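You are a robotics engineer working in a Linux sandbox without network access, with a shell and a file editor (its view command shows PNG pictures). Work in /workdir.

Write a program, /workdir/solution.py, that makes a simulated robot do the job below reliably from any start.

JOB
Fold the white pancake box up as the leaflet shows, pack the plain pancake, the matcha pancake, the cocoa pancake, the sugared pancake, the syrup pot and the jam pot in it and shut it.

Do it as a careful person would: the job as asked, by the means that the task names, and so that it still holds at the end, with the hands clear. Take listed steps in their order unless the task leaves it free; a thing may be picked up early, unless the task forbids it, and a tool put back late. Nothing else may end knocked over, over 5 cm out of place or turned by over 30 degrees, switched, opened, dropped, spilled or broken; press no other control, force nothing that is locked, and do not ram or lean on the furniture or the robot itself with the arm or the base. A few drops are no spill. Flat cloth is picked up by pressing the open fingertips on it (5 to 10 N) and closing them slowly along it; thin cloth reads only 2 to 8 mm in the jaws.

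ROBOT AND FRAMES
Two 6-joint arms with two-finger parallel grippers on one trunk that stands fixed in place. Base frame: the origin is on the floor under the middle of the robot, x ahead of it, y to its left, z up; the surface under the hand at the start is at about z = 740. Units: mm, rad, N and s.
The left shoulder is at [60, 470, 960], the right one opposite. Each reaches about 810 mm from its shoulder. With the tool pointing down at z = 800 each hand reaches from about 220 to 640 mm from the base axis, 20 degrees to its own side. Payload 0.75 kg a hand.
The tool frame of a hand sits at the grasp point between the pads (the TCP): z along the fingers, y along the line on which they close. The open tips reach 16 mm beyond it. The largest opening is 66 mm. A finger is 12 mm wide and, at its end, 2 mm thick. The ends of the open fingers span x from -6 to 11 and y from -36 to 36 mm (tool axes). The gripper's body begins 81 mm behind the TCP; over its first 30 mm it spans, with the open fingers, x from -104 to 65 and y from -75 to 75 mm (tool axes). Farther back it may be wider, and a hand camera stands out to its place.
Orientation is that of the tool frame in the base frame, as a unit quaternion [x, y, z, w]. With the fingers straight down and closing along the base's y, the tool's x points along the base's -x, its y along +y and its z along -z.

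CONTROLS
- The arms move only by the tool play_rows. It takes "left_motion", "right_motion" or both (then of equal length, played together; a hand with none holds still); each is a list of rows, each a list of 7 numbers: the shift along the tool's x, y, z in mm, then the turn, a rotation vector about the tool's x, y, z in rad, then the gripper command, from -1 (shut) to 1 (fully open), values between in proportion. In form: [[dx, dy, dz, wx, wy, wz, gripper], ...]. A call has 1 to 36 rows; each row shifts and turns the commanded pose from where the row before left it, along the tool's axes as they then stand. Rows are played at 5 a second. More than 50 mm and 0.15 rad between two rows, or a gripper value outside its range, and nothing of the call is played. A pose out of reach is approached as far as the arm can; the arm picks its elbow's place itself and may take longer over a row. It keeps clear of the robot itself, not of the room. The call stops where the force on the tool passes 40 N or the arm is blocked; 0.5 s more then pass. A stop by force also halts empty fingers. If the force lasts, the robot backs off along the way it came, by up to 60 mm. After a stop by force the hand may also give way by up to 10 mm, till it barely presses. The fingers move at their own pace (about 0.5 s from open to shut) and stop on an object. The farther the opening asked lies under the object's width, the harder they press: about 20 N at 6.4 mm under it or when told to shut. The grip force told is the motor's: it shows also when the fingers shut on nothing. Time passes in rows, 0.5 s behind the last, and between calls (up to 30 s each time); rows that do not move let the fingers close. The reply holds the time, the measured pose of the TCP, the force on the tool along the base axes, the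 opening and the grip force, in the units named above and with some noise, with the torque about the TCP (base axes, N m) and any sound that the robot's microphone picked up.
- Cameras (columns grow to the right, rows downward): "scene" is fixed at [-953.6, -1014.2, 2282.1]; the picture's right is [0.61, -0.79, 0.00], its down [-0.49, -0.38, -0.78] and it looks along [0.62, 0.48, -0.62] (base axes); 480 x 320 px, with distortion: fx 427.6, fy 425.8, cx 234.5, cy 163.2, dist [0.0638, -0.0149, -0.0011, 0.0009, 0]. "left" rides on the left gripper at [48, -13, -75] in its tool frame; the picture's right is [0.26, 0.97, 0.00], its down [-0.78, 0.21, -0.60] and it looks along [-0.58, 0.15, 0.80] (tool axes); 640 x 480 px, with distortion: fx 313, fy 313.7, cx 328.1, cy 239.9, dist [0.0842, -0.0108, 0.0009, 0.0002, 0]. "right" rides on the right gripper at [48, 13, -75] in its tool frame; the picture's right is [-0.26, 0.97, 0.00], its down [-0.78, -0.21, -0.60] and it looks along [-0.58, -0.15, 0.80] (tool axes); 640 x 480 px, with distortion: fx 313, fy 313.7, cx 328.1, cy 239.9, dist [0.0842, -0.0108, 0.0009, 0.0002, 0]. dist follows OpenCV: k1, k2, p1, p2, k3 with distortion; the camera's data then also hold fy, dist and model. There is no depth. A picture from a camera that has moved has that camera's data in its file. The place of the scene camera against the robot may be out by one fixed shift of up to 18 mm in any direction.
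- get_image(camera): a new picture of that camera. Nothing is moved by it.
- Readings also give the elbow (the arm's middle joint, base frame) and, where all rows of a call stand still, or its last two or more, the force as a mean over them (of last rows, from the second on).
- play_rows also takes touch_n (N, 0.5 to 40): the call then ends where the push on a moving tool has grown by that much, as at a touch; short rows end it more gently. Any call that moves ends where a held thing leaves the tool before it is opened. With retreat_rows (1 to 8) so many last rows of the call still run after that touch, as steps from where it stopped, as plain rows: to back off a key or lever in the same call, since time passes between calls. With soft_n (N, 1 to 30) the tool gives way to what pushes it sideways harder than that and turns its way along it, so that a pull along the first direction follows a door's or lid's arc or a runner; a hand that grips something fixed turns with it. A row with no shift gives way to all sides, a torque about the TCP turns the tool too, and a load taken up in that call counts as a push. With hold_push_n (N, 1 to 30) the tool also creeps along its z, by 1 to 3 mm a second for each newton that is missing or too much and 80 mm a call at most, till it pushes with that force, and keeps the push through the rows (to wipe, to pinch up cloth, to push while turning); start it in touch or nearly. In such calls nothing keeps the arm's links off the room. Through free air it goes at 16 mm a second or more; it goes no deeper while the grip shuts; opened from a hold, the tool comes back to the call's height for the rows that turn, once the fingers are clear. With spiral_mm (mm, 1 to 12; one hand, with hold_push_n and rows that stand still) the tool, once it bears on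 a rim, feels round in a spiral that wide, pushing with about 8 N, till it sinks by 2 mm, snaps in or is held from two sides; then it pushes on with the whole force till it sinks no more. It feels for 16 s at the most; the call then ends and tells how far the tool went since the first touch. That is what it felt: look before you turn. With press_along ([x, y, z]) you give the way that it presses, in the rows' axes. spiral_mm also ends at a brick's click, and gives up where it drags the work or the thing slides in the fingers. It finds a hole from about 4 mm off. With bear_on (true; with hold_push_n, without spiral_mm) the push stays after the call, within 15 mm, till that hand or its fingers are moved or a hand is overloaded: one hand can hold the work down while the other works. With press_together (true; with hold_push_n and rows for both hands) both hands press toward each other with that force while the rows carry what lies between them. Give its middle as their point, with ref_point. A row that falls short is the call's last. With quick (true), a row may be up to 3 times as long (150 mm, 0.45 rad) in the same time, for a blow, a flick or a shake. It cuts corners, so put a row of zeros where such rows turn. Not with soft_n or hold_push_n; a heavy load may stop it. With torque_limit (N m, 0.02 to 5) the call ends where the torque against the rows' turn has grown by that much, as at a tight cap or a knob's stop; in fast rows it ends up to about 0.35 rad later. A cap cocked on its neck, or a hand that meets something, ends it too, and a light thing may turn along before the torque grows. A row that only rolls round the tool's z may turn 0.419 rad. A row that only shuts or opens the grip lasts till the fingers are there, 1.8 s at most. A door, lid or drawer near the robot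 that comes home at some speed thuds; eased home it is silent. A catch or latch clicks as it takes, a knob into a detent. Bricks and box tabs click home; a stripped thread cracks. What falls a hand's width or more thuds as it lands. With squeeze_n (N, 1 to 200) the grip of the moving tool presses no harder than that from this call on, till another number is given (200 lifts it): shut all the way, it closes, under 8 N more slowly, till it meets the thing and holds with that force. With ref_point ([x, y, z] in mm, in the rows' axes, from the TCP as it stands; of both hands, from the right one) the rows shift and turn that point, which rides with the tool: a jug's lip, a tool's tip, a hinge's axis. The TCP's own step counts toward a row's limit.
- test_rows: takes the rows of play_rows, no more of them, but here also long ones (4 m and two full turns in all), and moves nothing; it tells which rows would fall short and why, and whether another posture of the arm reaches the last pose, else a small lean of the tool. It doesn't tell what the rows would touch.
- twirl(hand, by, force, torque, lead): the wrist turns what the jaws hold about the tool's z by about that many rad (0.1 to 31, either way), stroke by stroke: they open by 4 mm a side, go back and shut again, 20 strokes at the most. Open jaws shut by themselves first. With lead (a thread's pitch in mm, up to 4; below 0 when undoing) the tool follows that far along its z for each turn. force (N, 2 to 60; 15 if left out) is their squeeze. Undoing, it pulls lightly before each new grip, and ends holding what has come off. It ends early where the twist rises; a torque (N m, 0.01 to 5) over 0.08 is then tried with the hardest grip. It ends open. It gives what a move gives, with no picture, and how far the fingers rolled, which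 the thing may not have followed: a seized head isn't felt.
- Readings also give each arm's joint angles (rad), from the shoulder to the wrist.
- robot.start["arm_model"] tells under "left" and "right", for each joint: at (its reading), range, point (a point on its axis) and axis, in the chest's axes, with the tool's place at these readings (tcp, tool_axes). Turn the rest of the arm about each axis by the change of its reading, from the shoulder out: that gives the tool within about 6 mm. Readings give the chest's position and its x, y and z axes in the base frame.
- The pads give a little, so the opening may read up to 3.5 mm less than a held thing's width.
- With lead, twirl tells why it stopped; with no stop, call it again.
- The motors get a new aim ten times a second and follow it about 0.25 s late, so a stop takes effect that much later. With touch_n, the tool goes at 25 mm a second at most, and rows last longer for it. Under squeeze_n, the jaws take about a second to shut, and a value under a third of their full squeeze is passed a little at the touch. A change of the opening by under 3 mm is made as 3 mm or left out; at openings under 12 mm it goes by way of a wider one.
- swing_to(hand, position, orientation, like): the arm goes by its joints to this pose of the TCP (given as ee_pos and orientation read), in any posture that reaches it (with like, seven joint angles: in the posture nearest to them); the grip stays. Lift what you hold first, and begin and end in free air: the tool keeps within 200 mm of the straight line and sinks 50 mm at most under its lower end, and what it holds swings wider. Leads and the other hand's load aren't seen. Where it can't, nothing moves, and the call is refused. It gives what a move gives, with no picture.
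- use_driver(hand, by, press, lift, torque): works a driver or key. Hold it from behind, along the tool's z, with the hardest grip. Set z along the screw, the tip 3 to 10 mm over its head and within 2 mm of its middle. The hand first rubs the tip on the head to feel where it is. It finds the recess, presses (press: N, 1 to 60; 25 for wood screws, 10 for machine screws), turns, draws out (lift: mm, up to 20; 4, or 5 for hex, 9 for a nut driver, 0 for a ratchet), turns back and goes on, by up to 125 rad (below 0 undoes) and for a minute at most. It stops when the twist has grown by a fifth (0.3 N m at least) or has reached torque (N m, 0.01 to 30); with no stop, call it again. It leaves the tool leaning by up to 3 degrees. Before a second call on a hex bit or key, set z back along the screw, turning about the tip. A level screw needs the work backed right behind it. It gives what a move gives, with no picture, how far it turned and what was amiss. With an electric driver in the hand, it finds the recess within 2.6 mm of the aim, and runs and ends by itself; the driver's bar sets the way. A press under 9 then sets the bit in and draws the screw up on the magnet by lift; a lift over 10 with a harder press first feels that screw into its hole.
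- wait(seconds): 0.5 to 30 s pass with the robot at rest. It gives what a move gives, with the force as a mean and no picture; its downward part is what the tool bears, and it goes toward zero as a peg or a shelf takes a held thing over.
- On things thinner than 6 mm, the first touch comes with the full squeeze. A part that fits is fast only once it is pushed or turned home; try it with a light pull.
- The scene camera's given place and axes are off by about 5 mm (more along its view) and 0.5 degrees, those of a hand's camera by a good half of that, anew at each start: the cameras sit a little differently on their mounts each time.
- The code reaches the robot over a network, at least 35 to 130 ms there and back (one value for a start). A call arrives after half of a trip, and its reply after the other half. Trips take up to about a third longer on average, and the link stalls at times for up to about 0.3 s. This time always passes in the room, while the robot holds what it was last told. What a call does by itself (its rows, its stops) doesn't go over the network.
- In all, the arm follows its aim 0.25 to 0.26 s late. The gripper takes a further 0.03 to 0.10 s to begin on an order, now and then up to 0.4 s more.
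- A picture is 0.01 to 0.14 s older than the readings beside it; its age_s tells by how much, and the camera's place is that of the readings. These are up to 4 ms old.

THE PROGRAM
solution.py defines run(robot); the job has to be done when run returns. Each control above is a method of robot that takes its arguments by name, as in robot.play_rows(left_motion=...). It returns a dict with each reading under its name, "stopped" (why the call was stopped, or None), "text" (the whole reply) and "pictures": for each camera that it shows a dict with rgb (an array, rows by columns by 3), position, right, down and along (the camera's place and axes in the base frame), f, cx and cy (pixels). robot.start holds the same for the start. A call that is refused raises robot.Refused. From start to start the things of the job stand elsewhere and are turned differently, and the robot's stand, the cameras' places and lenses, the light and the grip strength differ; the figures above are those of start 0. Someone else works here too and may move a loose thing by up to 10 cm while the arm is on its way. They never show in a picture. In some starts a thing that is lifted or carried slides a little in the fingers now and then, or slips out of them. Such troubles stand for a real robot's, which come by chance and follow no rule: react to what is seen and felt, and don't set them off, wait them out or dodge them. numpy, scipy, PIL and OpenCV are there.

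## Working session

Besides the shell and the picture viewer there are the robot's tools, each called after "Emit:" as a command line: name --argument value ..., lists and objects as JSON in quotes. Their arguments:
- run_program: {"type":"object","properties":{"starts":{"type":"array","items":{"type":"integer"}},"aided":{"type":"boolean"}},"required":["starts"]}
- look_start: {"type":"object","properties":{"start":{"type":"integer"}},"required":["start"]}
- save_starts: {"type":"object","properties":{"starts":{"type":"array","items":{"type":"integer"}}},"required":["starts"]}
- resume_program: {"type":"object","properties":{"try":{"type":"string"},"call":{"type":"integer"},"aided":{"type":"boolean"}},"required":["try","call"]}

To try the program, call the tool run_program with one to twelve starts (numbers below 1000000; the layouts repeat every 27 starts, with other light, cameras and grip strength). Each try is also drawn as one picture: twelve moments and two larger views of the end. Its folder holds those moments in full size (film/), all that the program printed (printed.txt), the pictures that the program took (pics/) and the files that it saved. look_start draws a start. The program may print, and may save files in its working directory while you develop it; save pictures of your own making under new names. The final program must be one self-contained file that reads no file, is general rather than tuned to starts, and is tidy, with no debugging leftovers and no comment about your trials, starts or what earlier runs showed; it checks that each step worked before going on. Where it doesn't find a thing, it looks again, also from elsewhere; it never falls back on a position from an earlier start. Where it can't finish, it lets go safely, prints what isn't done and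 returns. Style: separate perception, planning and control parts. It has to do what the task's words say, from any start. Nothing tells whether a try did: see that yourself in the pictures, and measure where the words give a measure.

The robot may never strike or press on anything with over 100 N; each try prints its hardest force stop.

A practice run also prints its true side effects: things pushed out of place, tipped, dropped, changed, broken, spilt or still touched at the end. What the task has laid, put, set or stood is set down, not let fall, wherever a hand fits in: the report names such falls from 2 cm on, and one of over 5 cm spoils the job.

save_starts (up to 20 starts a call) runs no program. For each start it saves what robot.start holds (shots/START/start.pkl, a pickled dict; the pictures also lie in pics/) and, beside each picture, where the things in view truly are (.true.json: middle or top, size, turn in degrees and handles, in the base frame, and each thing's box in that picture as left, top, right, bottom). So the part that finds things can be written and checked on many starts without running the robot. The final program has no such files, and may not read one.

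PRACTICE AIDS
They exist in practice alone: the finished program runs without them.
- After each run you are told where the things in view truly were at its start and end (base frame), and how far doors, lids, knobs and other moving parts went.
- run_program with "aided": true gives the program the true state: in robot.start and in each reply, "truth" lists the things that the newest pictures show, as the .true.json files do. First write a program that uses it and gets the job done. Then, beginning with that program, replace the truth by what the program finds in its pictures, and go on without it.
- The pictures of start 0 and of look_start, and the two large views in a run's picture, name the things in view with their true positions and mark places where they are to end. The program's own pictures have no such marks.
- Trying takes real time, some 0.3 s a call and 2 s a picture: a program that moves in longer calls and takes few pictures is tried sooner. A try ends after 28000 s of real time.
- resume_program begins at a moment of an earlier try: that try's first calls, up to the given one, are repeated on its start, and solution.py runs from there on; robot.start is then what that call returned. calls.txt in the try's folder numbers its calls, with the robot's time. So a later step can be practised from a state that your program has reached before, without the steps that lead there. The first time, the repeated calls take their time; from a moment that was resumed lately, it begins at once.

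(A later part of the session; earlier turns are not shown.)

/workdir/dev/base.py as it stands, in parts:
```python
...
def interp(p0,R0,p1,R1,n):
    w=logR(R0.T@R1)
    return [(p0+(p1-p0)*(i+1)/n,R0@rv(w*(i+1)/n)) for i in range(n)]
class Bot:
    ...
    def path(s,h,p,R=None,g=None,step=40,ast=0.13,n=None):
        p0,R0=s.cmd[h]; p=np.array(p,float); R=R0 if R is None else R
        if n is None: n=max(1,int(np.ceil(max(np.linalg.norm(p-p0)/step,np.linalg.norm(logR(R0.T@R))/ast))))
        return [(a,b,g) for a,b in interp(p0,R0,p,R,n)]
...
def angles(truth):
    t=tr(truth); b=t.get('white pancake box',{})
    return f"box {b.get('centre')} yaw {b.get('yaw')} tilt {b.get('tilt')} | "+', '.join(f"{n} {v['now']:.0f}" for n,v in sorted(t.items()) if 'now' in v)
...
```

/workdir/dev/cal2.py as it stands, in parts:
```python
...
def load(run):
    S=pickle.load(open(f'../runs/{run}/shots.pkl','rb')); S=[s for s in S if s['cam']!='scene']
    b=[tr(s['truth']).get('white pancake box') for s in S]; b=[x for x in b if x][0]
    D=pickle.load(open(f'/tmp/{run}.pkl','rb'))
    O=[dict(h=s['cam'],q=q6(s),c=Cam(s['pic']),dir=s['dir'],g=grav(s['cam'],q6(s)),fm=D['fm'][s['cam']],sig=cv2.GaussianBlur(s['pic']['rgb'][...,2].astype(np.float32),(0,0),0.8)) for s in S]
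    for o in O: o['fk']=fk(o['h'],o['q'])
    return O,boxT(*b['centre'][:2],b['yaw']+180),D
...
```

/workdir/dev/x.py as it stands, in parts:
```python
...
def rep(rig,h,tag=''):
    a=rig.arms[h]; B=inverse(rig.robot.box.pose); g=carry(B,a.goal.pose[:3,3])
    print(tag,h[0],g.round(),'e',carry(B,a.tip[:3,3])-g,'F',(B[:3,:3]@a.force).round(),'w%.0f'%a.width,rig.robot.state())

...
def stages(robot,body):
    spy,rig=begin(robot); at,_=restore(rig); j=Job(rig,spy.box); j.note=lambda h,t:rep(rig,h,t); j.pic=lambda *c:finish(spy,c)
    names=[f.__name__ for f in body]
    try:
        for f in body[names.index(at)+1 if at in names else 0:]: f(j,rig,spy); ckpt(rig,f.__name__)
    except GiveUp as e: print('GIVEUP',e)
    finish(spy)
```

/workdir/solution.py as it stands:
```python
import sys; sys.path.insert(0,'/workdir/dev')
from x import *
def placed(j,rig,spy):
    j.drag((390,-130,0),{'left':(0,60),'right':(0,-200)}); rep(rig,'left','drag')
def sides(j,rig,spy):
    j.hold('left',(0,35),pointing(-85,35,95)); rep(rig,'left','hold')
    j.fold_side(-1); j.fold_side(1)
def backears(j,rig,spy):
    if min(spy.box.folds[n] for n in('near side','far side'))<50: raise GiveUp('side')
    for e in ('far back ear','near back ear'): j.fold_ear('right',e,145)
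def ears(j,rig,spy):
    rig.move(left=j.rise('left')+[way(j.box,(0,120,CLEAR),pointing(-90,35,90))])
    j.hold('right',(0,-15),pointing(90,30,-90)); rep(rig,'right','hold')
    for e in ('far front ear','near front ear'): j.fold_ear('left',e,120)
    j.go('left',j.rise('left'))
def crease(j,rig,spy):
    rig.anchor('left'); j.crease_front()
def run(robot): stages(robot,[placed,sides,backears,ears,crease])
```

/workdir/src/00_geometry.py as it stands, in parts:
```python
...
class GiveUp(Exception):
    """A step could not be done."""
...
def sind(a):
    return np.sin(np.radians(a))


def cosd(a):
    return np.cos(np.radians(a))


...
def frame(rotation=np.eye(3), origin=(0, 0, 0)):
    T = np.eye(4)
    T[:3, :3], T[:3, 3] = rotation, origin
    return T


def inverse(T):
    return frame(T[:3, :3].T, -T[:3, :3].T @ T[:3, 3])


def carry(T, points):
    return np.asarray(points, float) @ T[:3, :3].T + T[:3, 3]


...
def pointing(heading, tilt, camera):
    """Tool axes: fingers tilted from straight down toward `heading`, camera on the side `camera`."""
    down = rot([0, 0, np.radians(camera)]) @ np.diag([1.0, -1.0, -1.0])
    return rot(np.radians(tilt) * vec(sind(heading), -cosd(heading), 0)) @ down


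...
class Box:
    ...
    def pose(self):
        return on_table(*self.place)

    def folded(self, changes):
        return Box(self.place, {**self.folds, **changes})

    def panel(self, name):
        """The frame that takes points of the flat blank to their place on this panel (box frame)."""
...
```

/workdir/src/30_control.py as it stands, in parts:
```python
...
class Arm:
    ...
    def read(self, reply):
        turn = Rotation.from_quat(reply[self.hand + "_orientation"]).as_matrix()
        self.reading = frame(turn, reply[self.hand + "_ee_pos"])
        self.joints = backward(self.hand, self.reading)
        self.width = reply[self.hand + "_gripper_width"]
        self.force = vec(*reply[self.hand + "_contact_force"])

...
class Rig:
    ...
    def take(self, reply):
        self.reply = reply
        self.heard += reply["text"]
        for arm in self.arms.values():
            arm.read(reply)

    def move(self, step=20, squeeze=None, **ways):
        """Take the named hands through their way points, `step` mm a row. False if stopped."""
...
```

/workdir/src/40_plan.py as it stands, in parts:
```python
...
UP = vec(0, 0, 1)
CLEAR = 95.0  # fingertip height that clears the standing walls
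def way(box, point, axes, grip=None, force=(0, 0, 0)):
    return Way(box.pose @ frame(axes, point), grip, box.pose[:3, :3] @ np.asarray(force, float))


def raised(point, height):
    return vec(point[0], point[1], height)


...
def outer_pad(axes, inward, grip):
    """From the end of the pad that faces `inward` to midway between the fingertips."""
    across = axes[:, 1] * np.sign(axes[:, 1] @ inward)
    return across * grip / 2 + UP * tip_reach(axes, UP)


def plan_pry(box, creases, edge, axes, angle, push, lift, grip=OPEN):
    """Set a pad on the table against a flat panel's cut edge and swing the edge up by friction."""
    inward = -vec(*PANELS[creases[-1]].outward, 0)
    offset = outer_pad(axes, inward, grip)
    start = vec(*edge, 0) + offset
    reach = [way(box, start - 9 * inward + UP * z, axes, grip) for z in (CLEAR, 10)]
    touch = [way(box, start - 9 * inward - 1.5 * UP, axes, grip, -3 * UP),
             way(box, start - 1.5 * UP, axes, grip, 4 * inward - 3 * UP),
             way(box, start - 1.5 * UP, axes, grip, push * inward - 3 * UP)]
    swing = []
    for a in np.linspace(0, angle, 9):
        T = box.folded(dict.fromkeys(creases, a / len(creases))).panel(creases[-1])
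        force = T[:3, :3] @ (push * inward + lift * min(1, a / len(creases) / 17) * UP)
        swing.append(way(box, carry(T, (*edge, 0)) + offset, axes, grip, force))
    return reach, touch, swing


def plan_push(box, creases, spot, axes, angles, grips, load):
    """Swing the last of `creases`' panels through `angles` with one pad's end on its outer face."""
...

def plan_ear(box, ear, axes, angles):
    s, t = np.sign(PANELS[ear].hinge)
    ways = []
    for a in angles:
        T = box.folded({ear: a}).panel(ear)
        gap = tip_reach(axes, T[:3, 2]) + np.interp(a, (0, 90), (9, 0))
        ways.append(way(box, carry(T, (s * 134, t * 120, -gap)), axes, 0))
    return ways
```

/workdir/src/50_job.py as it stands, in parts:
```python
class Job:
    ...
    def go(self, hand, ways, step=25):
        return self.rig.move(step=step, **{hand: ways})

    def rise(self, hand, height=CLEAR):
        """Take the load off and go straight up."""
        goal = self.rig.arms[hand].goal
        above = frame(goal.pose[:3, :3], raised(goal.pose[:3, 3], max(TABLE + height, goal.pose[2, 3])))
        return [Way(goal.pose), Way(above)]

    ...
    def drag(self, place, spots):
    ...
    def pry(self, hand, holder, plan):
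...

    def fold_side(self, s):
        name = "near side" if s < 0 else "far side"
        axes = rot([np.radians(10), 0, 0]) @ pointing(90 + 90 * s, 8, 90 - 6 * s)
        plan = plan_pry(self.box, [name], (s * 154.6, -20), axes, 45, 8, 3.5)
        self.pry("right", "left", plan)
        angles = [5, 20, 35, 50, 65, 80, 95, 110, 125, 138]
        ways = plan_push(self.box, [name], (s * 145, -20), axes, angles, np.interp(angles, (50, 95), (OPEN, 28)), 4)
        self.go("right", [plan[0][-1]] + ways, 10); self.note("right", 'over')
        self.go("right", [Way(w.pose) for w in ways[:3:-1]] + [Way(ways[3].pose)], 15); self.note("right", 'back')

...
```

Emit:
resume_program --try "029_start5" --call 43 --aided true

```text
start 5: the program ran to its end; ended at 178 s after 20 calls; force stops 0; side effects: pancake box is still touched; picture: runs/032_start5/film.png
truly, at the start (base frame, mm): white pancake box middle [424.0, -85.0, 741.0], turned -174.0 degrees; plain pancake middle [354.0, 323.0, 756.0], turned 93.0 degrees; white pancake box inside top [424.0, -87.0, 743.0], turned -174.0 degrees; matcha pancake middle [358.0, 237.0, 756.0], turned 173.0 degrees; cocoa pancake middle [444.0, 327.0, 756.0], turned -107.0 degrees; sugared pancake middle [448.0, 242.0, 756.0], turned -27.0 degrees; syrup pot middle [533.0, 332.0, 756.0], turned -87.0 degrees; jam pot middle [538.0, 246.0, 756.0], turned -87.0 degrees; steel tray middle [448.0, 285.0, 746.0], turned -87.0 degrees; white pancake box right front ear middle [286.0, 8.0, 741.0], turned to -0.0 degrees (shut 90.0, open 0.0); white pancake box right side middle [297.0, -99.0, 741.0], turned to 0.0 degrees (shut 90.0, open 0.0); white pancake box front wall middle [413.0, 22.0, 741.0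], turned to -0.0 degrees (shut 90.0, open 0.0); white pancake box wall top middle [410.0, 52.0, 741.0], turned to -0.0 degrees (shut 90.0, open 0.0); white pancake box inner wall middle [407.0, 81.0, 741.0], turned to -0.0 degrees (shut 90.0, open 0.0); white pancake box right back ear middle [308.0, -206.0, 741.0], turned to 0.0 degrees (shut 90.0, open 0.0); white pancake box back wall middle [436.0, -193.0, 741.0], turned to -0.0 degrees (shut 90.0, open 0.0)
truly, at the end (base frame, mm): white pancake box middle [391.0, -170.0, 741.0], turned 180.0 degrees; plain pancake middle [354.0, 323.0, 756.0], turned 93.0 degrees; white pancake box inside top [391.0, -172.0, 743.0], turned 180.0 degrees; matcha pancake middle [358.0, 237.0, 756.0], turned 173.0 degrees; cocoa pancake middle [444.0, 327.0, 756.0], turned -107.0 degrees; jam pot middle [538.0, 246.0, 756.0], turned -87.0 degrees; white pancake box inner wall middle [392.0, -24.0, 772.0], turned to 1.5 degrees (shut 90.0, open 0.0); white pancake box back wall middle [391.0, -279.0, 741.0], turned to 0.0 degrees (shut 90.0, open 0.0); white pancake box right side middle [278.0, -170.0, 765.0], turned to 63.8 degrees (shut 90.0, open 0.0); white pancake box right back ear middle [303.0, -257.0, 778.0], turned to 72.4 degrees (shut 90.0, open 0.0); white pancake box wall top middle [392.0, -34.0, 745.0], turned to 68.5 degrees (shut 90.0, open 0.0); white pancake box front wall middle [392.0, -62.0, 742.0], turned to 0.1 degrees (shut 90.0, open 0.0); white pancake box left back ear middle [480.0, -259.0, 778.0], turned to 69.5 degrees (shut 90.0, open 0.0); white pancake box left front ear middle [482.0, -78.0, 777.0], turned to 61.2 degrees (shut 90.0, open 0.0); white pancake box right front ear middle [302.0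, -78.0, 777.0], turned to 62.1 degrees (shut 90.0, open 0.0); white pancake box left side middle [505.0, -171.0, 765.0], turned to 63.0 degrees (shut 90.0, open 0.0)
truly, parts that move: white pancake box right front ear turns from 90 (shut) to 0 (open) degrees: -0 at the start, -0 to 76 on the way, 62.1 at the end; white pancake box right side turns from 90 (shut) to 0 (open) degrees: 0 at the start, 0 to 63.8 on the way, 63.8 at the end; white pancake box front wall turns from 90 (shut) to 0 (open) degrees: -0 at the start, -0 to 0.1 on the way, 0.1 at the end; white pancake box wall top turns from 90 (shut) to 0 (open) degrees: -0 at the start, -0 to 124.7 on the way, 68.5 at the end; white pancake box inner wall turns from 90 (shut) to 0 (open) degrees: -0 at the start, -0.9 to 14.3 on the way, 1.5 at the end; white pancake box right back ear turns from 90 (shut) to 0 (open) degrees: 0 at the start, 0 to 72.7 on the way, 72.4 at the end; white pancake box back wall turns from 90 (shut) to 0 (open) degrees: -0 at the start, -0 to -0 on the way, 0 at the end; white pancake box left back ear turns from 90 (shut) to 0 (open) degrees: 69.7 at the start, 69.5 to 69.7 on the way, 69.5 at the end
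```

```bash
cd /workdir; dev/lg
```

```text
/workdir/runs/032_start5
hold r [-35 106 6] e [1.5 -1.7 0.3] F [3 3 24] w0 [396 -124 3] ns 64 nfe 62 nbe 73 fs 63 ffe 61
touch l [20 180 5] e [-3.2 -2 2.6] F [4 9 4] w29 [396 -124 3] ns 64 nfe 62 nbe 73 fs 63 ffe 61
swing l [20 142 61] e [-3.9 0.3 0] F [-1 7 3] w29 [396 -124 3] top 56 inner 14 ns 64 nfe 62 nbe 73 fs 63 ffe 61
off l [20 189 61] e [-0.4 1.5 0.5] F [2 -2 -1] w28 [396 -124 3] top 24 ns 64 nfe 62 nbe 73 fs 63 ffe 61
140 l [30 95 45] e [-3.1 0.5 0.4] F [-1 3 2] w28 [396 -124 3] top 120 inner 10 ns 64 nfe 76 nbe 73 fs 63 ffe 76
155 l [28 92 36] e [-1.4 3.2 8.6] F [-10 17 14] w29 [395 -127 1] top 125 inner 6 ns 64 nfe 76 nbe 73 fs 63 ffe 76
out r [-18 26 16] e [0.6 0.4 -0.8] F [1 1 -1] w0 [393 -168 0] top 74 inner 2 ns 64 nfe 62 nbe 72 ffe 61
185 l [31 129 15] e [-3.6 2.6 -5.8] F [3 -2 1] w28 [391 -170 0] top 68 inner 2 ns 64 nfe 62 nbe 72 ffe 61
back l [27 195 51] e [-0.7 -0.1 0.2] F [1 -0 -0] w28 [391 -170 0] top 68 inner 2 ns 64 nbe 72 ffe 61 fbe 70
CKPT crease 178.1 call 60
```

```bash
cd /workdir; python3 - <<'P'
s=open('solution.py').read()
s=s[:s.index('def run')]+'''def test(j,rig,spy):
    for s,plan in ((1,[(138,0),(138,0),(138,25),(150,0),(160,0),(168,0),(175,0)]),(-1,[(165,0),(165,0)])):
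        name="near side" if s<0 else "far side"
        axes = rot([np.radians(10), 0, 0]) @ pointing(90 + 90 * s, 8, 90 - 6 * s)
        first=True
        for top,hold in plan:
            ways = plan_push(j.box, [name], (s * 145, -20), axes, np.linspace(55,top,10), 0, 3)
            if first: j.go('right',j.rise('right')+[way(j.box,(s*128,-20,CLEAR),axes,0)]); first=False
            j.go('right',ways,12); j.note('right','over %d'%top)
            if hold: rig.take(spy.wait(seconds=hold))
            j.go('right',[Way(w.pose) for w in ways[::-1]],15); j.note('right','   back')
    rig.take(spy.wait(seconds=30)); j.note('right','   later')
def run(robot): stages(robot,[placed,sides,test])
'''
open('solution.py','w').write(s)
P
```

```text
(no output)
```

Emit:
resume_program --try "029_start5" --call 24 --aided true

```text
start 5: the program ran to its end; ended at 194 s after 26 calls; force stops 0; side effects: pancake box is still touched; picture: runs/033_start5/film.png
truly, at the start (base frame, mm): white pancake box middle [424.0, -85.0, 741.0], turned -174.0 degrees; plain pancake middle [354.0, 323.0, 756.0], turned 93.0 degrees; white pancake box inside top [424.0, -87.0, 743.0], turned -174.0 degrees; matcha pancake middle [358.0, 237.0, 756.0], turned 173.0 degrees; cocoa pancake middle [444.0, 327.0, 756.0], turned -107.0 degrees; sugared pancake middle [448.0, 242.0, 756.0], turned -27.0 degrees; syrup pot middle [533.0, 332.0, 756.0], turned -87.0 degrees; jam pot middle [538.0, 246.0, 756.0], turned -87.0 degrees; steel tray middle [448.0, 285.0, 746.0], turned -87.0 degrees; white pancake box right front ear middle [286.0, 8.0, 741.0], turned to -0.0 degrees (shut 90.0, open 0.0); white pancake box right side middle [297.0, -99.0, 741.0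], turned to 0.0 degrees (shut 90.0, open 0.0); white pancake box front wall middle [413.0, 22.0, 741.0], turned to -0.0 degrees (shut 90.0, open 0.0); white pancake box wall top middle [410.0, 52.0, 741.0], turned to -0.0 degrees (shut 90.0, open 0.0); white pancake box inner wall middle [407.0, 81.0, 741.0], turned to -0.0 degrees (shut 90.0, open 0.0); white pancake box right back ear middle [308.0, -206.0, 741.0], turned to 0.0 degrees (shut 90.0, open 0.0); white pancake box back wall middle [436.0, -193.0, 741.0], turned to -0.0 degrees (shut 90.0, open 0.0)
truly, at the end (base frame, mm): white pancake box middle [396.0, -124.0, 741.0], turned -177.0 degrees; plain pancake middle [354.0, 323.0, 756.0], turned 93.0 degrees; white pancake box inside top [396.0, -126.0, 743.0], turned -177.0 degrees; matcha pancake middle [358.0, 237.0, 756.0], turned 173.0 degrees; cocoa pancake middle [444.0, 327.0, 756.0], turned -107.0 degrees; sugared pancake middle [448.0, 242.0, 756.0], turned -27.0 degrees; syrup pot middle [533.0, 332.0, 756.0], turned -87.0 degrees; jam pot middle [538.0, 246.0, 756.0], turned -87.0 degrees; white pancake box right side middle [293.0, -129.0, 768.0], turned to 85.2 degrees (shut 90.0, open 0.0); white pancake box front wall middle [391.0, -16.0, 742.0], turned to 0.0 degrees (shut 90.0, open 0.0); white pancake box right back ear middle [284.0, -234.0, 767.0], turned to -27.8 degrees (shut 90.0, open 0.0); white pancake box wall top middle [389.0, 14.0, 742.0], turned to -0.0 degrees (shut 90.0, open 0.0); white pancake box left side middle [499.0, -119.0, 768.0], turned to 85.8 degrees (shut 90.0, open 0.0); white pancake box inner wall middle [388.0, 43.0, 742.0], turned to -0.0 degrees (shut 90.0, open 0.0); white pancake box left front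 ear middle [500.0, -12.0, 768.0], turned to -11.7 degrees (shut 90.0, open 0.0); white pancake box back wall middle [401.0, -232.0, 741.0], turned to 0.0 degrees (shut 90.0, open 0.0)
truly, parts that move: white pancake box right front ear turns from 90 (shut) to 0 (open) degrees: -0 at the start, -60 to -0 on the way, -27.8 at the end; white pancake box right side turns from 90 (shut) to 0 (open) degrees: 0 at the start, 0 to 155.6 on the way, 85.2 at the end; white pancake box front wall turns from 90 (shut) to 0 (open) degrees: -0 at the start, -0 to -0 on the way, 0 at the end; white pancake box wall top turns from 90 (shut) to 0 (open) degrees: -0 at the start, -0 to -0 on the way, -0 at the end; white pancake box inner wall turns from 90 (shut) to 0 (open) degrees: -0 at the start, -0 to -0 on the way, -0 at the end; white pancake box right back ear turns from 90 (shut) to 0 (open) degrees: 0 at the start, -59.9 to 0 on the way, -27.8 at the end; white pancake box back wall turns from 90 (shut) to 0 (open) degrees: -0 at the start, -0 to -0 on the way, 0 at the end; white pancake box lid turns from 90 (shut) to 0 (open) degrees: 0 at the start, 0 to 0 on the way, -0 at the end
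```

```bash
cd /workdir; dev/lg
```

```text
/workdir/runs/033_start5
over 138 r [70 -20 33] e [0.8 0.3 0.7] F [10 5 6] w0 [396 -124 3] ns 70 nfe -1 nbe -1 fs 138 ffe -5 fbe -5
 back r [128 -20 37] e [0 -1.4 1.2] F [-3 -1 -0] w0 [396 -124 3] ns 70 nfe -1 nbe -1 fs 75
over 138 r [70 -20 33] e [1.2 1.2 2] F [6 1 3] w0 [396 -124 3] ns 70 nfe -1 nbe -1 fs 137 ffe -4 fbe -4
 back r [128 -20 37] e [-0.6 -0.7 -0.8] F [8 3 -0] w0 [396 -124 3] ns 70 nfe -1 nbe -1 fs 77 ffe -1 fbe -1
over 138 r [70 -20 33] e [1.6 0.8 2.1] F [4 -0 2] w0 [396 -124 3] ns 70 nfe -1 nbe -1 fs 136 ffe -3 fbe -3
 back r [128 -20 37] e [-0.5 -0.2 0.4] F [1 1 -0] w0 [396 -124 3] ns 70 nfe -1 nbe -1 fs 80 ffe -1 fbe -1
over 150 r [65 -20 26] e [5.6 1.5 8.1] F [8 2 5] w0 [396 -124 3] ns 70 nfe -1 nbe -1 fs 138 ffe -7 fbe -7
 back r [128 -20 37] e [1.1 0.5 1.3] F [4 2 -0] w0 [396 -124 3] ns 70 nfe -1 nbe -1 fs 81 ffe -1 fbe -1
over 160 r [61 -20 19] e [7.7 3.3 11.2] F [9 4 10] w0 [396 -124 3] ns 70 nfe -1 nbe -1 fs 143 ffe -17 fbe -17
 back r [128 -20 37] e [0.5 0.8 2.3] F [-1 0 1] w0 [396 -124 3] ns 70 nfe -1 nbe -1 fs 83 ffe -5 fbe -5
over 168 r [59 -20 13] e [8.7 2.5 15.4] F [3 0 12] w0 [396 -124 3] ns 70 nfe -1 nbe -1 fs 145 ffe -24 fbe -24
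 back r [128 -20 37] e [0.6 0.1 0.4] F [-8 -3 -1] w0 [396 -124 3] ns 70 nfe -1 nbe -1 fs 84 ffe -8 fbe -8
over 175 r [58 -20 8] e [9.2 2.4 18.4] F [3 0 14] w0 [396 -124 3] ns 70 nfe -1 nbe -1 fs 148 ffe -30 fbe -30
 back r [128 -20 37] e [0.3 2.3 2.7] F [-7 -4 0] w0 [396 -124 3] ns 70 nfe -1 nbe -1 fs 86 ffe -12 fbe -12
over 165 r [-60 -20 15] e [-2.6 1.6 10.2] F [-9 -7 14] w0 [396 -124 3] ns 151 nfe -40 nbe -40 fs 86 ffe -12 fbe -12
 back r [-128 -20 37] e [0.7 0.9 -1.3] F [-1 -2 -0] w0 [396 -124 3] ns 80 nfe -21 nbe -21 fs 86 ffe -12 fbe -12
over 165 r [-60 -20 15] e [-1.4 0.3 6.6] F [-7 -6 9] w0 [396 -124 3] ns 156 nfe -60 nbe -60 fs 86 ffe -12 fbe -12
 back r [-128 -20 37] e [0.1 -0.6 -2.1] F [-2 -1 -1] w0 [396 -124 3] ns 85 nfe -28 nbe -28 fs 86 ffe -12 fbe -12
 later r [-128 -20 37] e [1 1.7 -0.1] F [-0 0 0] w0 [396 -124 3] ns 85 nfe -28 nbe -28 fs 86 ffe -12 fbe -12
CKPT test 193.9 call 47
```

```bash
cd /workdir; python3 - <<'P'
s=open('solution.py').read()
s=s[:s.index('def test')]+'''def test(j,rig,spy):
    import time
    for s,plan in ((1,[(142,30,1),(142,60,1),(142,120,1)]),(-1,[(142,0,3),(142,0,3),(142,0,6)])):
        name="near side" if s<0 else "far side"
        axes = rot([np.radians(10), 0, 0]) @ pointing(90 + 90 * s, 8, 90 - 6 * s)
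        first=True
        for top,hold,n in plan:
            ways = plan_push(j.box, [name], (s * 145, -20), axes, np.linspace(55,top,6), 0, 3)
            if first: j.go('right',j.rise('right')+[way(j.box,(s*128,-20,CLEAR),axes,0)]); first=False
            j.go('right',(ways+[Way(w.pose) for w in ways[::-1]])*(n-1)+ways,20); j.note('right','over %d'%top)
            t=time.time()
            for k in range(hold//30): rig.take(spy.wait(seconds=30))
            if hold: j.note('right','held %.1f'%(time.time()-t))
            j.go('right',[Way(w.pose) for w in ways[::-1]],20); j.note('right','   back')
def run(robot): stages(robot,[placed,sides,test])
'''
open('solution.py','w').write(s)
P
```

```text
(no output)
```

Emit:
resume_program --try "029_start5" --call 24 --aided true

```text
start 5: the program ran to its end; ended at 346 s after 26 calls; force stops 0; side effects: pancake box is still touched; picture: runs/034_start5/film.png
truly, at the start (base frame, mm): white pancake box middle [424.0, -85.0, 741.0], turned -174.0 degrees; plain pancake middle [354.0, 323.0, 756.0], turned 93.0 degrees; white pancake box inside top [424.0, -87.0, 743.0], turned -174.0 degrees; matcha pancake middle [358.0, 237.0, 756.0], turned 173.0 degrees; cocoa pancake middle [444.0, 327.0, 756.0], turned -107.0 degrees; sugared pancake middle [448.0, 242.0, 756.0], turned -27.0 degrees; syrup pot middle [533.0, 332.0, 756.0], turned -87.0 degrees; jam pot middle [538.0, 246.0, 756.0], turned -87.0 degrees; steel tray middle [448.0, 285.0, 746.0], turned -87.0 degrees; white pancake box right front ear middle [286.0, 8.0, 741.0], turned to -0.0 degrees (shut 90.0, open 0.0); white pancake box right side middle [297.0, -99.0, 741.0], turned to 0.0 degrees (shut 90.0, open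 0.0); white pancake box front wall middle [413.0, 22.0, 741.0], turned to -0.0 degrees (shut 90.0, open 0.0); white pancake box wall top middle [410.0, 52.0, 741.0], turned to -0.0 degrees (shut 90.0, open 0.0); white pancake box inner wall middle [407.0, 81.0, 741.0], turned to -0.0 degrees (shut 90.0, open 0.0); white pancake box right back ear middle [308.0, -206.0, 741.0], turned to 0.0 degrees (shut 90.0, open 0.0); white pancake box back wall middle [436.0, -193.0, 741.0], turned to -0.0 degrees (shut 90.0, open 0.0)
truly, at the end (base frame, mm): white pancake box middle [394.0, -125.0, 741.0], turned -178.0 degrees; plain pancake middle [354.0, 323.0, 756.0], turned 93.0 degrees; white pancake box inside top [394.0, -127.0, 743.0], turned -178.0 degrees; matcha pancake middle [358.0, 237.0, 756.0], turned 173.0 degrees; cocoa pancake middle [444.0, 327.0, 756.0], turned -107.0 degrees; sugared pancake middle [448.0, 242.0, 756.0], turned -27.0 degrees; syrup pot middle [533.0, 332.0, 756.0], turned -87.0 degrees; jam pot middle [538.0, 246.0, 756.0], turned -87.0 degrees; white pancake box right side middle [289.0, -129.0, 768.0], turned to 81.2 degrees (shut 90.0, open 0.0); white pancake box front wall middle [390.0, -17.0, 741.0], turned to 0.0 degrees (shut 90.0, open 0.0); white pancake box right back ear middle [292.0, -236.0, 768.0], turned to -0.4 degrees (shut 90.0, open 0.0); white pancake box wall top middle [389.0, 13.0, 741.0], turned to -0.0 degrees (shut 90.0, open 0.0); white pancake box left side middle [499.0, -121.0, 768.0], turned to 83.2 degrees (shut 90.0, open 0.0); white pancake box left front ear middle [495.0, -14.0, 768.0], turned to -0.8 degrees (shut 90.0, open 0.0); white pancake box inner wall middle [388.0, 43.0, 741.0], turned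 to 0.0 degrees (shut 90.0, open 0.0); white pancake box back wall middle [398.0, -233.0, 741.0], turned to 0.0 degrees (shut 90.0, open 0.0)
truly, parts that move: white pancake box right front ear turns from 90 (shut) to 0 (open) degrees: -0 at the start, -10.7 to -0 on the way, -0.4 at the end; white pancake box right side turns from 90 (shut) to 0 (open) degrees: 0 at the start, 0 to 140 on the way, 81.2 at the end; white pancake box front wall turns from 90 (shut) to 0 (open) degrees: -0 at the start, -0 to -0 on the way, 0 at the end; white pancake box wall top turns from 90 (shut) to 0 (open) degrees: -0 at the start, -0 to -0 on the way, -0 at the end; white pancake box inner wall turns from 90 (shut) to 0 (open) degrees: -0 at the start, -0 to -0 on the way, 0 at the end; white pancake box right back ear turns from 90 (shut) to 0 (open) degrees: 0 at the start, -10.7 to 0 on the way, -0.4 at the end; white pancake box back wall turns from 90 (shut) to 0 (open) degrees: -0 at the start, -0 to -0 on the way, 0 at the end; white pancake box left side turns from 90 (shut) to 0 (open) degrees: 78.2 at the start, 70.4 to 139.2 on the way, 83.2 at the end
```

```bash
cd /workdir; dev/lg
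```

```text
/workdir/runs/034_start5
over 142 r [68 -20 31] e [2.4 1.3 3.6] F [6 3 3] w0 [396 -124 3] ns 70 fs 138 ffe -6 fbe -6
held 40.6 r [68 -20 31] e [1.8 0.5 4.2] F [4 1 3] w0 [396 -124 3] ns 70 fs 137 ffe -6 fbe -6
 back r [128 -20 37] e [-0.3 -0.8 -0.7] F [-4 -2 -1] w0 [396 -124 3] ns 70 nfe -1 fs 82
over 142 r [68 -20 31] e [1.7 0.6 2.6] F [9 4 7] w0 [396 -124 3] ns 70 fs 139 ffe -7 fbe -7
held 88.8 r [69 -19 31] e [0.8 -0.3 2.9] F [3 0 2] w0 [395 -124 2] ns 70 fs 139 ffe -9 fbe -9
 back r [129 -18 37] e [1.2 1.2 5] F [-8 -4 1] w0 [395 -124 2] ns 70 nfe -1 fs 83
over 142 r [68 -20 31] e [3 1.4 2.5] F [10 6 6] w0 [395 -124 2] ns 70 fs 138 ffe -7 fbe -7
held 185.2 r [69 -19 31] e [2 -0 3.9] F [2 -0 4] w0 [394 -125 2] ns 70 fs 137 ffe -6 fbe -6
 back r [129 -19 37] e [-1.6 -0.1 -1] F [-5 -4 -1] w0 [394 -125 2] ns 70 nfe -1 fs 83
over 142 r [-68 -20 31] e [-1.3 1.1 2.7] F [-4 -2 3] w0 [394 -125 2] ns 138 nfe -6 nbe -6 fs 83
 back r [-128 -20 37] e [-0 0.5 -1.5] F [0 -0 -1] w0 [394 -125 2] ns 76 fs 83
over 142 r [-68 -20 31] e [-2.7 -0.1 0.9] F [-5 -3 4] w0 [394 -125 2] ns 138 nfe -7 nbe -7 fs 83
 back r [-128 -20 37] e [-0.4 -0.2 -2.4] F [2 1 -0] w0 [394 -125 2] ns 79 fs 83
over 142 r [-68 -20 31] e [-1.7 0.4 0.4] F [-6 -4 5] w0 [394 -125 2] ns 140 nfe -11 nbe -11 fs 83
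 back r [-128 -20 37] e [-1 -0.5 -1.9] F [1 1 -2] w0 [394 -125 2] ns 81 fs 83
CKPT test 345.6 call 47
```

```bash
cd /workdir; python3 - <<'P'
p='src/40_plan.py'; s=open(p).read()
a=s.index('def plan_pry'); b=s.index('def plan_ear')
s=s[:a]+'''def sweep(box, count, folds):
    """The box in `count` even stages while the named creases go through the given angles."""
    return [box.folded({name: np.interp(t, np.linspace(0, 1, len(angles)), angles) for name, angles in folds.items()})
            for t in np.linspace(0, 1, count)]


def plan_pry(stages, panel, edge, axes, push, lift, grip=OPEN):
    """Set a pad on the table against a flat panel's cut edge and swing the edge up by friction."""
    box, inward = stages[0], -vec(*PANELS[panel].outward, 0)
    offset = outer_pad(axes, inward, grip)
    start = vec(*edge, 0) + offset
    reach = [way(box, start - 9 * inward + UP * z, axes, grip) for z in (CLEAR, 10)]
    touch = [way(box, start - 9 * inward - 1.5 * UP, axes, grip, -3 * UP),
             way(box, start - 1.5 * UP, axes, grip, 4 * inward - 3 * UP),
             way(box, start - 1.5 * UP, axes, grip, push * inward - 3 * UP)]
    swing = []
    for i, stage in enumerate(stages):
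        T = stage.panel(panel)
        force = T[:3, :3] @ (push * inward + lift * min(1, i / 3) * UP)
        swing.append(way(box, carry(T, (*edge, 0)) + offset, axes, grip, force))
    return reach, touch, swing


def plan_push(stages, panel, spot, axes, grips, load):
    """Swing a panel through its stages with one pad's end on its outer face."""
    inward = -vec(*PANELS[panel].outward, 0)
    ways = []
    for stage, grip in zip(stages, np.broadcast_to(grips, len(stages))):
        T = stage.panel(panel)
        point = carry(T, (*spot, 0))
        point[2] = max(point[2], 2.5)
        ways.append(way(stage, point + outer_pad(axes, inward, grip), axes, grip, load * T[:3, 2] * bool(ways)))
    return ways


def plan_roll(box, u):
    """One fingertip leads the inner wall over and down; the other comes to hold the front wall."""
    heel = vec(u, 83, 16)
    ways = []
    rising = sweep(box, 11, {"front": (25, 90, 90), "top": (24, 40, 90), "inner": (0, 7, 10)})
    tucking = sweep(box, 9, {"front": (90, 90), "top": (90, 90), "inner": (15, 90)})
    for stage in rising + tucking:
        T = stage.panel("inner")
        lead = carry(T, (u, 178, 0))
        other = heel if stage in tucking else lead + 64 * vec(0, cosd(35), -sind(35))
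        _, dv, dz = other - lead
        push = 4 * T[:3, 2] * ((0, 0, 1) if stage in tucking else bool(ways))
        ways.append(way(box, (lead + other) / 2, pointing(-90, np.degrees(np.arctan2(-dz, dv)), 180), np.hypot(dv, dz), push))
    return ways[:len(rising)], ways[len(rising):]


'''+s[b:]
open(p,'w').write(s)
p='src/50_job.py'; s=open(p).read()
s=s[:s.index('    def fold_side')]+'''    def dwell(self, seconds):
        self.rig.take(self.rig.robot.wait(seconds=seconds))

    def fold_side(self, s):
        name = "near side" if s < 0 else "far side"
        axes = rot([np.radians(10), 0, 0]) @ pointing(90 + 90 * s, 8, 90 - 6 * s)
        plan = plan_pry(sweep(self.box, 9, {name: (0, 45)}), name, (s * 154.6, -20), axes, 8, 3.5)
        self.pry("right", "left", plan)
        ways = plan_push(sweep(self.box, 10, {name: (5, 147)}), name, (s * 145, -20), axes, np.interp(range(10), (3, 6), (OPEN, 28)), 4)
        self.go("right", [plan[0][-1]] + ways, 10); self.dwell(20); self.note("right", 'over')
        self.go("right", [Way(w.pose) for w in ways[:2:-1]], 15); self.note("right", 'back')

    def fold_ear(self, hand, ear, angle):
        axes = pointing(-100, 35, 90) if hand == "left" else pointing(90, 30, -90)
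        ways = plan_ear(self.box, ear, axes, np.linspace(-25, angle, 12))
        above = frame(ways[0].pose[:3, :3], raised(ways[0].pose[:3, 3], TABLE + CLEAR))
        self.go(hand, self.rise(hand) + [Way(above, 0), ways[0]])
        self.go(hand, ways, 12); self.dwell(12); self.note(hand, 'over')
        self.go(hand, ways[:3:-1], 15); self.note(hand, 'back')

    def right_side(self, hand, s):
        name = "near side" if s < 0 else "far side"
        axes = pointing(-100, 35, 90) if hand == "left" else pointing(90, 30, -90)
        ways = plan_push(sweep(self.box, 4, {name: (55, 90)}), name, (s * 142, 40), axes, 0, 1)
        above = frame(ways[0].pose[:3, :3], raised(ways[0].pose[:3, 3], TABLE + CLEAR))
        self.go(hand, self.rise(hand) + [Way(above, 0), ways[0]])
        self.go(hand, ways, 8); self.note(hand, 'righted')
        self.go(hand, ways[:1] + [Way(above)]); self.note(hand, 'back')

    def raise_front(self):
        plan = plan_pry(sweep(self.box, 9, {"top": (0, 20, 40, 60), "inner": (0, 14, 14, 14)}), "inner", (20, 192.6), pointing(-90, 25, 180), 8, 3, 28)
        self.pry("left", "right", plan)
        stages = sweep(self.box, 10, {"front": np.linspace(0, 92, 10), "top": [5] + 9 * [40], "inner": [0] + 9 * [7]})
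        ways = plan_push(stages, "inner", (20, 178), pointing(-90, 35, 180), 40, 2)
        self.go("left", [plan[0][-1]] + ways[:5], 10); self.note("left", "40")
        self.go("left", ways[5:], 10); self.note("left", "92"); self.pic("left")
        self.go("left", [Way(w.pose) for w in ways[:2:-1]] + [way(self.box, (20, 215, 60), pointing(-90, 35, 180))], 15); self.note("left", "back")

    def roll_front(self):
        rising, tucking = plan_roll(self.box, 20)
        self.go("left", rising[:6], 10); self.note("left", "up")
        self.go("left", rising[6:], 10); self.note("left", "over"); self.pic("left")
        for k in (0, 3, 6):
            self.go("left", tucking[k:k + 3], 5); self.note("left", "tuck")
        self.pic("left")
        self.go("left", [tucking[-1]._replace(grip=0)]); self.note("left", "pinch")
        self.go("left", [tucking[-1]._replace(grip=35)] * 2 + self.rise("left")); self.note("left", "free")
'''
open(p,'w').write(s)
open('solution.py','w').write('''import sys; sys.path.insert(0,'/workdir/dev')
from x import *
def placed(j,rig,spy):
    j.drag((390,-130,0),{'left':(0,60),'right':(0,-200)}); rep(rig,'left','drag')
def sides(j,rig,spy):
    j.hold('left',(0,35),pointing(-85,35,95)); rep(rig,'left','hold')
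    j.fold_side(-1); j.fold_side(1)
def backears(j,rig,spy):
    if min(spy.box.folds[n] for n in('near side','far side'))<50: raise GiveUp('side')
    for e in ('far back ear','near back ear'): j.fold_ear('right',e,155)
def ears(j,rig,spy):
    rig.move(left=j.rise('left')+[way(j.box,(0,120,CLEAR),pointing(-90,35,90))])
    j.hold('right',(-10,-45),pointing(90,35,-90)); rep(rig,'right','hold')
    for s,e in ((1,'far front ear'),(-1,'near front ear')): j.fold_ear('left',e,155); j.right_side('left',s)
def front(j,rig,spy): j.raise_front()
def roll(j,rig,spy):
    if spy.box.folds['front']<25: raise GiveUp('front')
    j.roll_front()
def run(robot): stages(robot,[placed,sides,backears,ears,front,roll])
''')
P
```

```text
(no output)
```

Emit:
resume_program --try "027_start5" --call 9 --aided true

```text
start 5: the program ran to its end; ended at 210 s after 39 calls; force stops 0; side effects: pancake box is still touched; picture: runs/035_start5/film.png
truly, at the start (base frame, mm): white pancake box middle [424.0, -85.0, 741.0], turned -174.0 degrees; plain pancake middle [354.0, 323.0, 756.0], turned 93.0 degrees; white pancake box inside top [424.0, -87.0, 743.0], turned -174.0 degrees; matcha pancake middle [358.0, 237.0, 756.0], turned 173.0 degrees; cocoa pancake middle [444.0, 327.0, 756.0], turned -107.0 degrees; sugared pancake middle [448.0, 242.0, 756.0], turned -27.0 degrees; syrup pot middle [533.0, 332.0, 756.0], turned -87.0 degrees; jam pot middle [538.0, 246.0, 756.0], turned -87.0 degrees; steel tray middle [448.0, 285.0, 746.0], turned -87.0 degrees; white pancake box right front ear middle [286.0, 8.0, 741.0], turned to -0.0 degrees (shut 90.0, open 0.0); white pancake box right side middle [297.0, -99.0, 741.0], turned to 0.0 degrees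 (shut 90.0, open 0.0); white pancake box front wall middle [413.0, 22.0, 741.0], turned to -0.0 degrees (shut 90.0, open 0.0); white pancake box wall top middle [410.0, 52.0, 741.0], turned to -0.0 degrees (shut 90.0, open 0.0); white pancake box inner wall middle [407.0, 81.0, 741.0], turned to -0.0 degrees (shut 90.0, open 0.0); white pancake box right back ear middle [308.0, -206.0, 741.0], turned to 0.0 degrees (shut 90.0, open 0.0); white pancake box back wall middle [436.0, -193.0, 741.0], turned to -0.0 degrees (shut 90.0, open 0.0)
truly, at the end (base frame, mm): white pancake box middle [404.0, -121.0, 741.0], turned -174.0 degrees; plain pancake middle [354.0, 323.0, 756.0], turned 93.0 degrees; matcha pancake middle [358.0, 237.0, 756.0], turned 173.0 degrees; cocoa pancake middle [444.0, 327.0, 756.0], turned -107.0 degrees; sugared pancake middle [448.0, 242.0, 756.0], turned -27.0 degrees; syrup pot middle [533.0, 332.0, 756.0], turned -87.0 degrees; jam pot middle [538.0, 246.0, 756.0], turned -87.0 degrees; white pancake box left front ear middle [478.0, -33.0, 776.0], turned to 85.7 degrees (shut 90.0, open 0.0); white pancake box back wall middle [415.0, -229.0, 741.0], turned to 0.0 degrees (shut 90.0, open 0.0); white pancake box left side middle [513.0, -110.0, 767.0], turned to 72.7 degrees (shut 90.0, open 0.0); white pancake box right side middle [301.0, -131.0, 768.0], turned to 84.8 degrees (shut 90.0, open 0.0); white pancake box right back ear middle [313.0, -238.0, 768.0], turned to 2.9 degrees (shut 90.0, open 0.0); white pancake box front wall middle [394.0, -13.0, 742.0], turned to 0.8 degrees (shut 90.0, open 0.0); white pancake box left back ear middle [523.0, -217.0, 767.0], turned to 1.2 degrees (shut 90.0, open 0.0); white pancake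 box wall top middle [391.0, 17.0, 742.0], turned to 0.1 degrees (shut 90.0, open 0.0); white pancake box inner wall middle [388.0, 46.0, 743.0], turned to -0.0 degrees (shut 90.0, open 0.0)
truly, parts that move: white pancake box right front ear turns from 90 (shut) to 0 (open) degrees: -0 at the start, -17 to -0 on the way, -5.4 at the end; white pancake box right side turns from 90 (shut) to 0 (open) degrees: 0 at the start, 0 to 142.2 on the way, 84.8 at the end; white pancake box front wall turns from 90 (shut) to 0 (open) degrees: -0 at the start, -0 to 1 on the way, 0.8 at the end; white pancake box wall top turns from 90 (shut) to 0 (open) degrees: -0 at the start, -0 to 0.2 on the way, 0.1 at the end; white pancake box inner wall turns from 90 (shut) to 0 (open) degrees: -0 at the start, -0 to -0 on the way, -0 at the end; white pancake box right back ear turns from 90 (shut) to 0 (open) degrees: 0 at the start, -17 to 5.8 on the way, 2.9 at the end; white pancake box back wall turns from 90 (shut) to 0 (open) degrees: -0 at the start, -0 to 0.2 on the way, 0 at the end; white pancake box lid turns from 90 (shut) to 0 (open) degrees: 0 at the start, 0 to 0 on the way, -0 at the end
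```

```bash
cd /workdir; dev/lg
```

```text
/workdir/runs/035_start5
hold l [-1 35 6] e [0 -1.2 0.7] F [6 -11 21] w0 [396 -126 2]
touch r [-123 -16 5] e [2.9 -2.7 -2.1] F [-9 3 -2] w66 [397 -125 3]
swing r [-109 -16 44] e [6.6 -2.4 -1.2] F [-6 0 2] w66 [397 -125 3] ns 50
off r [-132 -17 44] e [0.6 0.6 -1.3] F [1 -0 -1] w66 [397 -124 3] ns 22
over r [-52 -19 30] e [-2.1 0.5 1.7] F [-6 -1 5] w29 [397 -124 3] ns 142 nfe -17 nbe -17
back r [-97 -17 41] e [1.4 0.3 0.6] F [0 1 -0] w28 [397 -124 3] ns 85 nfe -5 nbe -5
touch r [122 -17 5] e [0.7 2.6 1.5] F [14 0 5] w66 [397 -124 3] ns 85 nfe -5 nbe -5
swing r [109 -17 44] e [-15.7 11.1 -10.9] F [6 2 -1] w66 [396 -124 3] ns 85 nfe -5 nbe -5 fs 8
off r [132 -17 44] e [-0.5 1.2 2.2] F [-6 -3 -0] w66 [396 -124 3] ns 85 nfe -5 nbe -5 fs 8
over r [52 -19 30] e [3 1 4.6] F [3 0 6] w28 [396 -124 3] ns 85 nfe -5 nbe -5 fs 139 ffe -10 fbe -10
back r [97 -17 41] e [1.5 -0.2 2] F [-5 -4 -0] w28 [396 -124 3] ns 85 nfe -5 nbe -5 fs 83
CKPT sides 116.2 call 26
over r [84 -43 36] e [2.6 -0.2 1.5] F [2 -1 0] w0 [396 -124 3] ns 85 nfe -5 fs 119 ffe -1 fbe 1
back r [90 -116 36] e [-0.5 -0.3 -0.3] F [-3 -1 -1] w0 [395 -124 2] ns 85 nfe -5 fs 83 ffe -1 fbe 1
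over r [-95 -40 36] e [0.1 1.9 -0.1] F [-0 -0 -2] w0 [404 -120 6] front 1 ns 109 nfe -5 fs 83 ffe -1
back r [-103 -114 36] e [-0.4 2 -1.9] F [1 1 -2] w0 [404 -120 6] front 1 ns 94 nfe -5 nbe 5 fs 83 ffe -1
CKPT backears 171.7 call 36
hold r [-10 -45 6] e [0.5 1.4 0.3] F [4 3 20] w0 [405 -120 6] ns 85 nfe -5 nbe 3 fs 83 ffe -1 fbe 1
 ! left hand : row 21 (row 21: joint 2 at its end (1 is at the shoulder); short by 5.0 mm and 0.0 rad)
over l [80 47 36] e [1.4 -0.3 -1] F [-3 3 1] w0 [405 -121 6] ns 85 nbe 3 fs 73 ffe 144 fbe 1
back l [87 118 36] e [3.9 -2.4 8.8] F [0 -1 -1] w0 [405 -121 6] ns 85 nbe 3 fs 73 ffe 86 fbe 1
 ! left hand : row 10 (row 10: joint 2 at its end (1 is at the shoulder); short by 8.0 mm and 0.0 rad)
 ! left hand : row 5 (row 5: joint 2 at its end (1 is at the shoulder); short by 7.0 mm and 0.017 rad)
GIVEUP short
```

```bash
cd /workdir; cat > dev/reach.py <<'P'
import sys; sys.path.insert(0,'/workdir/dev')
from x import *
def spare(hand,T):
    """mm that the wrist could go farther out"""
    w=(T@inverse(TIP)); wr=w[:3,3]-200*w[:3,2]-SHOULDER[hand]; r=np.hypot(*wr[:2]); z=wr[2]
    ez=305.9*np.cos(1.417); er=305.9*np.sin(1.417)
    lim=er+np.sqrt(max(300**2-(z-ez)**2,0)) if z<ez*2 else np.sqrt(605**2-z*z)
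    return lim-r
def table(hand,pts,heads,tilts,place=(390,-130,0)):
    b=Box(place)
    for p in pts:
        print(hand,p,' | '.join(f"t{t}: "+' '.join('%4.0f'%spare(hand,way(b,p,pointing(h,t,0)).pose) for h in heads) for t in tilts))
if __name__=='__main__':
    table('left',[(130,40,35),(105,40,42),(80,45,15),(130,120,15),(55,78,15),(0,35,6),(20,78,16),(20,35,56)],(-100,-90,-75,-60,-45),(0,25,35,45))
P
python3 dev/reach.py
```

```text
left (130, 40, 35) t0: -121 -121 -121 -121 -121 | t25:  -66  -54  -40  -33  -32 | t35:  -51  -34  -15   -4   -3 | t45:  -42  -20    5   19   20
left (105, 40, 42) t0: -105 -105 -105 -105 -105 | t25:  -48  -36  -23  -16  -16 | t35:  -32  -15    4   14   13 | t45:  -21    0   24   37   36
left (80, 45, 15) t0:  -88  -88  -88  -88  -88 | t25:  -31  -20   -7   -1   -1 | t35:  -16    0   18   27   26 | t45:   -7   13   37   48   47
left (130, 120, 15) t0:  -62  -62  -62  -62  -62 | t25:  -16   -3   13   23   25 | t35:   -4   14   36   49   53 | t45:    1   24   52   69   74
left (55, 78, 15) t0:  -46  -46  -46  -46  -46 | t25:   10   22   34   41   40 | t35:   25   41   60   69   67 | t45:   34   54   78   89   88
left (0, 35, 6) t0:  -54  -54  -54  -54  -54 | t25:   10   20   30   34   30 | t35:   27   41   56   61   56 | t45:   38   56   75   81   74
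left (20, 78, 16) t0:  -26  -26  -26  -26  -26 | t25:   33   44   56   61   59 | t35:   50   65   82   89   87 | t45:   59   79  101  111  107
left (20, 35, 56) t0:  -61  -61  -61  -61  -61 | t25:    4   15   26   30   27 | t35:   24   39   55   61   57 | t45:   39   58   78   86   80
```

```bash
cd /workdir; cat > dev/lay.py <<'P'
import json,glob,numpy as np
def things(s):
    out={}
    for f in glob.glob(f'/workdir/shots/{s}/pics/*.true.json'):
        d=json.load(open(f))
        for t in (d if isinstance(d,list) else d['things']): out[t['name']]=t
    return out
if __name__=='__main__':
  for s in range(27):
    T=things(s); t=T.get('steel tray'); b=T['white pancake box']
    if not t: print(s,'no tray'); continue
    a=np.radians(t['yaw']); R=np.array([[np.cos(a),-np.sin(a)],[np.sin(a),np.cos(a)]])
    g=np.stack(np.meshgrid(np.linspace(-95,95,39),np.linspace(-145,145,59)),-1).reshape(-1,2)@R.T+t['centre'][:2]
    f=lambda x0,x1:g[(g[:,0]>x0)&(g[:,0]<x1),1].min()
    it=np.array([v['centre'][:2] for k,v in T.items() if k.endswith(('pancake','pot'))])
    r=np.hypot(*(it-(60,470)).T)
    print(s,'box',b['centre'][:2],(b['yaw']+360)%360-180,'tray',t['centre'][:2],t['yaw'],'ymin %.0f %.0f'%(f(275,490),f(225,440)),'items r %.0f-%.0f xmin %.0f'%(r.min(),r.max(),it[:,0].min()),len(it),[k for k in T if not k.startswith(('white','steel')) and not k.endswith(('pancake','pot'))])
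P
python3 dev/lay.py | sed 's/\.0//g'
```

```text
0 box [356, -38] 17 tray [398, 305] 76 ymin 185 197 items r 282-476 xmin 302 6 []
1 box [429, -114] -17 tray [402, 256] 88 ymin 158 160 items r 306-505 xmin 313 6 []
2 box [415, -110] -15 tray [420, 277] -35 ymin 104 104 items r 365-469 xmin 332 6 []
3 box [466, -124] 0 tray [390, 232] 170 ymin 73 76 items r 335-487 xmin 331 6 []
4 no tray
5 box [424, -85] 6 tray [448, 285] -87 ymin 183 183 items r 329-528 xmin 354 6 []
6 box [363, -101] -2 tray [445, 327] 59 ymin 191 220 items r 317-510 xmin 347 6 []
7 box [350, -173] 16 tray [453, 287] 46 ymin 121 170 items r 336-534 xmin 359 6 []
8 box [459, -165] 10 tray [511, 292] 69 ymin 200 218 items r 398-579 xmin 413 6 []
9 box [374, -129] -19 tray [409, 260] 95 ymin 153 153 items r 312-508 xmin 318 6 []
10 box [447, -142] 16 tray [390, 271] -71 ymin 134 134 items r 296-476 xmin 289 6 []
11 no tray
12 no tray
13 box [469, -175] -13 tray [386, 265] -22 ymin 95 95 items r 337-452 xmin 312 6 []
14 box [434, -145] 33 tray [420, 240] 159 ymin 71 78 items r 377-493 xmin 348 6 []
15 no tray
16 box [341, -123] -13 tray [389, 316] -162 ymin 149 149 items r 272-456 xmin 320 6 []
17 box [412, -64] 27 tray [385, 310] -178 ymin 162 162 items r 288-446 xmin 339 6 []
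18 box [346, -86] -11 tray [532, 275] 58 ymin 192 221 items r 418-610 xmin 435 6 []
19 box [352, -153] 2 tray [388, 287] 115 ymin 140 140 items r 293-466 xmin 290 6 []
20 box [389, -113] 23 tray [412, 312] 7 ymin 157 157 items r 309-474 xmin 360 6 []
21 box [423, -127] 13 tray [404, 243] -75 ymin 114 114 items r 321-504 xmin 304 6 []
22 no tray
23 no tray
24 no tray
25 box [470, -176] 12 tray [411, 258] 12 ymin 96 96 items r 320-506 xmin 351 6 []
26 box [421, -189] -38 tray [415, 250] -103 ymin 136 147 items r 317-515 xmin 315 6 []
```

```bash
cd /workdir; python3 - <<'P'
p='src/40_plan.py'; s=open(p).read()
s=s.replace("pointing(-90, np.degrees(np.arctan2(-dz, dv)), 180), np.hypot(dv, dz), push))","axes, np.hypot(dv, dz), push))")
s=s.replace("        push = 4 * T[:3, 2] * ((0","        axes = pointing(-90, np.degrees(np.arctan2(-dz, dv)), 180) @ rot([0, -np.radians(22), 0])\n        push = 4 * T[:3, 2] * ((0")
s=s.replace("(s * 134, t * 120, -gap)","(s * 118, t * 124, -gap)").replace("(0, 90), (9, 0))","(0, 90), (7, 0))")
open(p,'w').write(s)
p='src/50_job.py'; s=open(p).read()
s=s.replace("axes, 8, 3.5)","axes, 11, 3.5)")
s=s.replace('''        axes = pointing(-100, 35, 90) if hand == "left" else pointing(90, 30, -90)
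        ways = plan_ear''','''        axes = pointing(90, 30, -90) if hand == "right" else pointing(-95, 35, 90) if "near" in ear else pointing(-70, 40, 110)
        ways = plan_ear''')
s=s.replace('''        axes = pointing(-100, 35, 90) if hand == "left" else pointing(90, 30, -90)
        ways = plan_push(sweep(self.box, 4, {name: (55, 90)}), name, (s * 142, 40), axes, 0, 1)''','''        axes = pointing(-95, 35, 90) if s < 0 else pointing(-70, 45, 110)
        ways = plan_push(sweep(self.box, 4, {name: (50, 82)}), name, (s * 144, 60), axes, 0, 1)''')
s=s.replace("plan_roll(self.box, 20)","plan_roll(self.box, 0)")
open(p,'w').write(s)
s=open('solution.py').read()
s=s.replace("(-10,-45)","(15,-45)").replace("def ears(j,rig,spy):\n","def ears(j,rig,spy):\n    if spy.box.folds['near back ear']<50: raise GiveUp('ear')\n")
open('solution.py','w').write(s)
P
```

```text
(no output)
```

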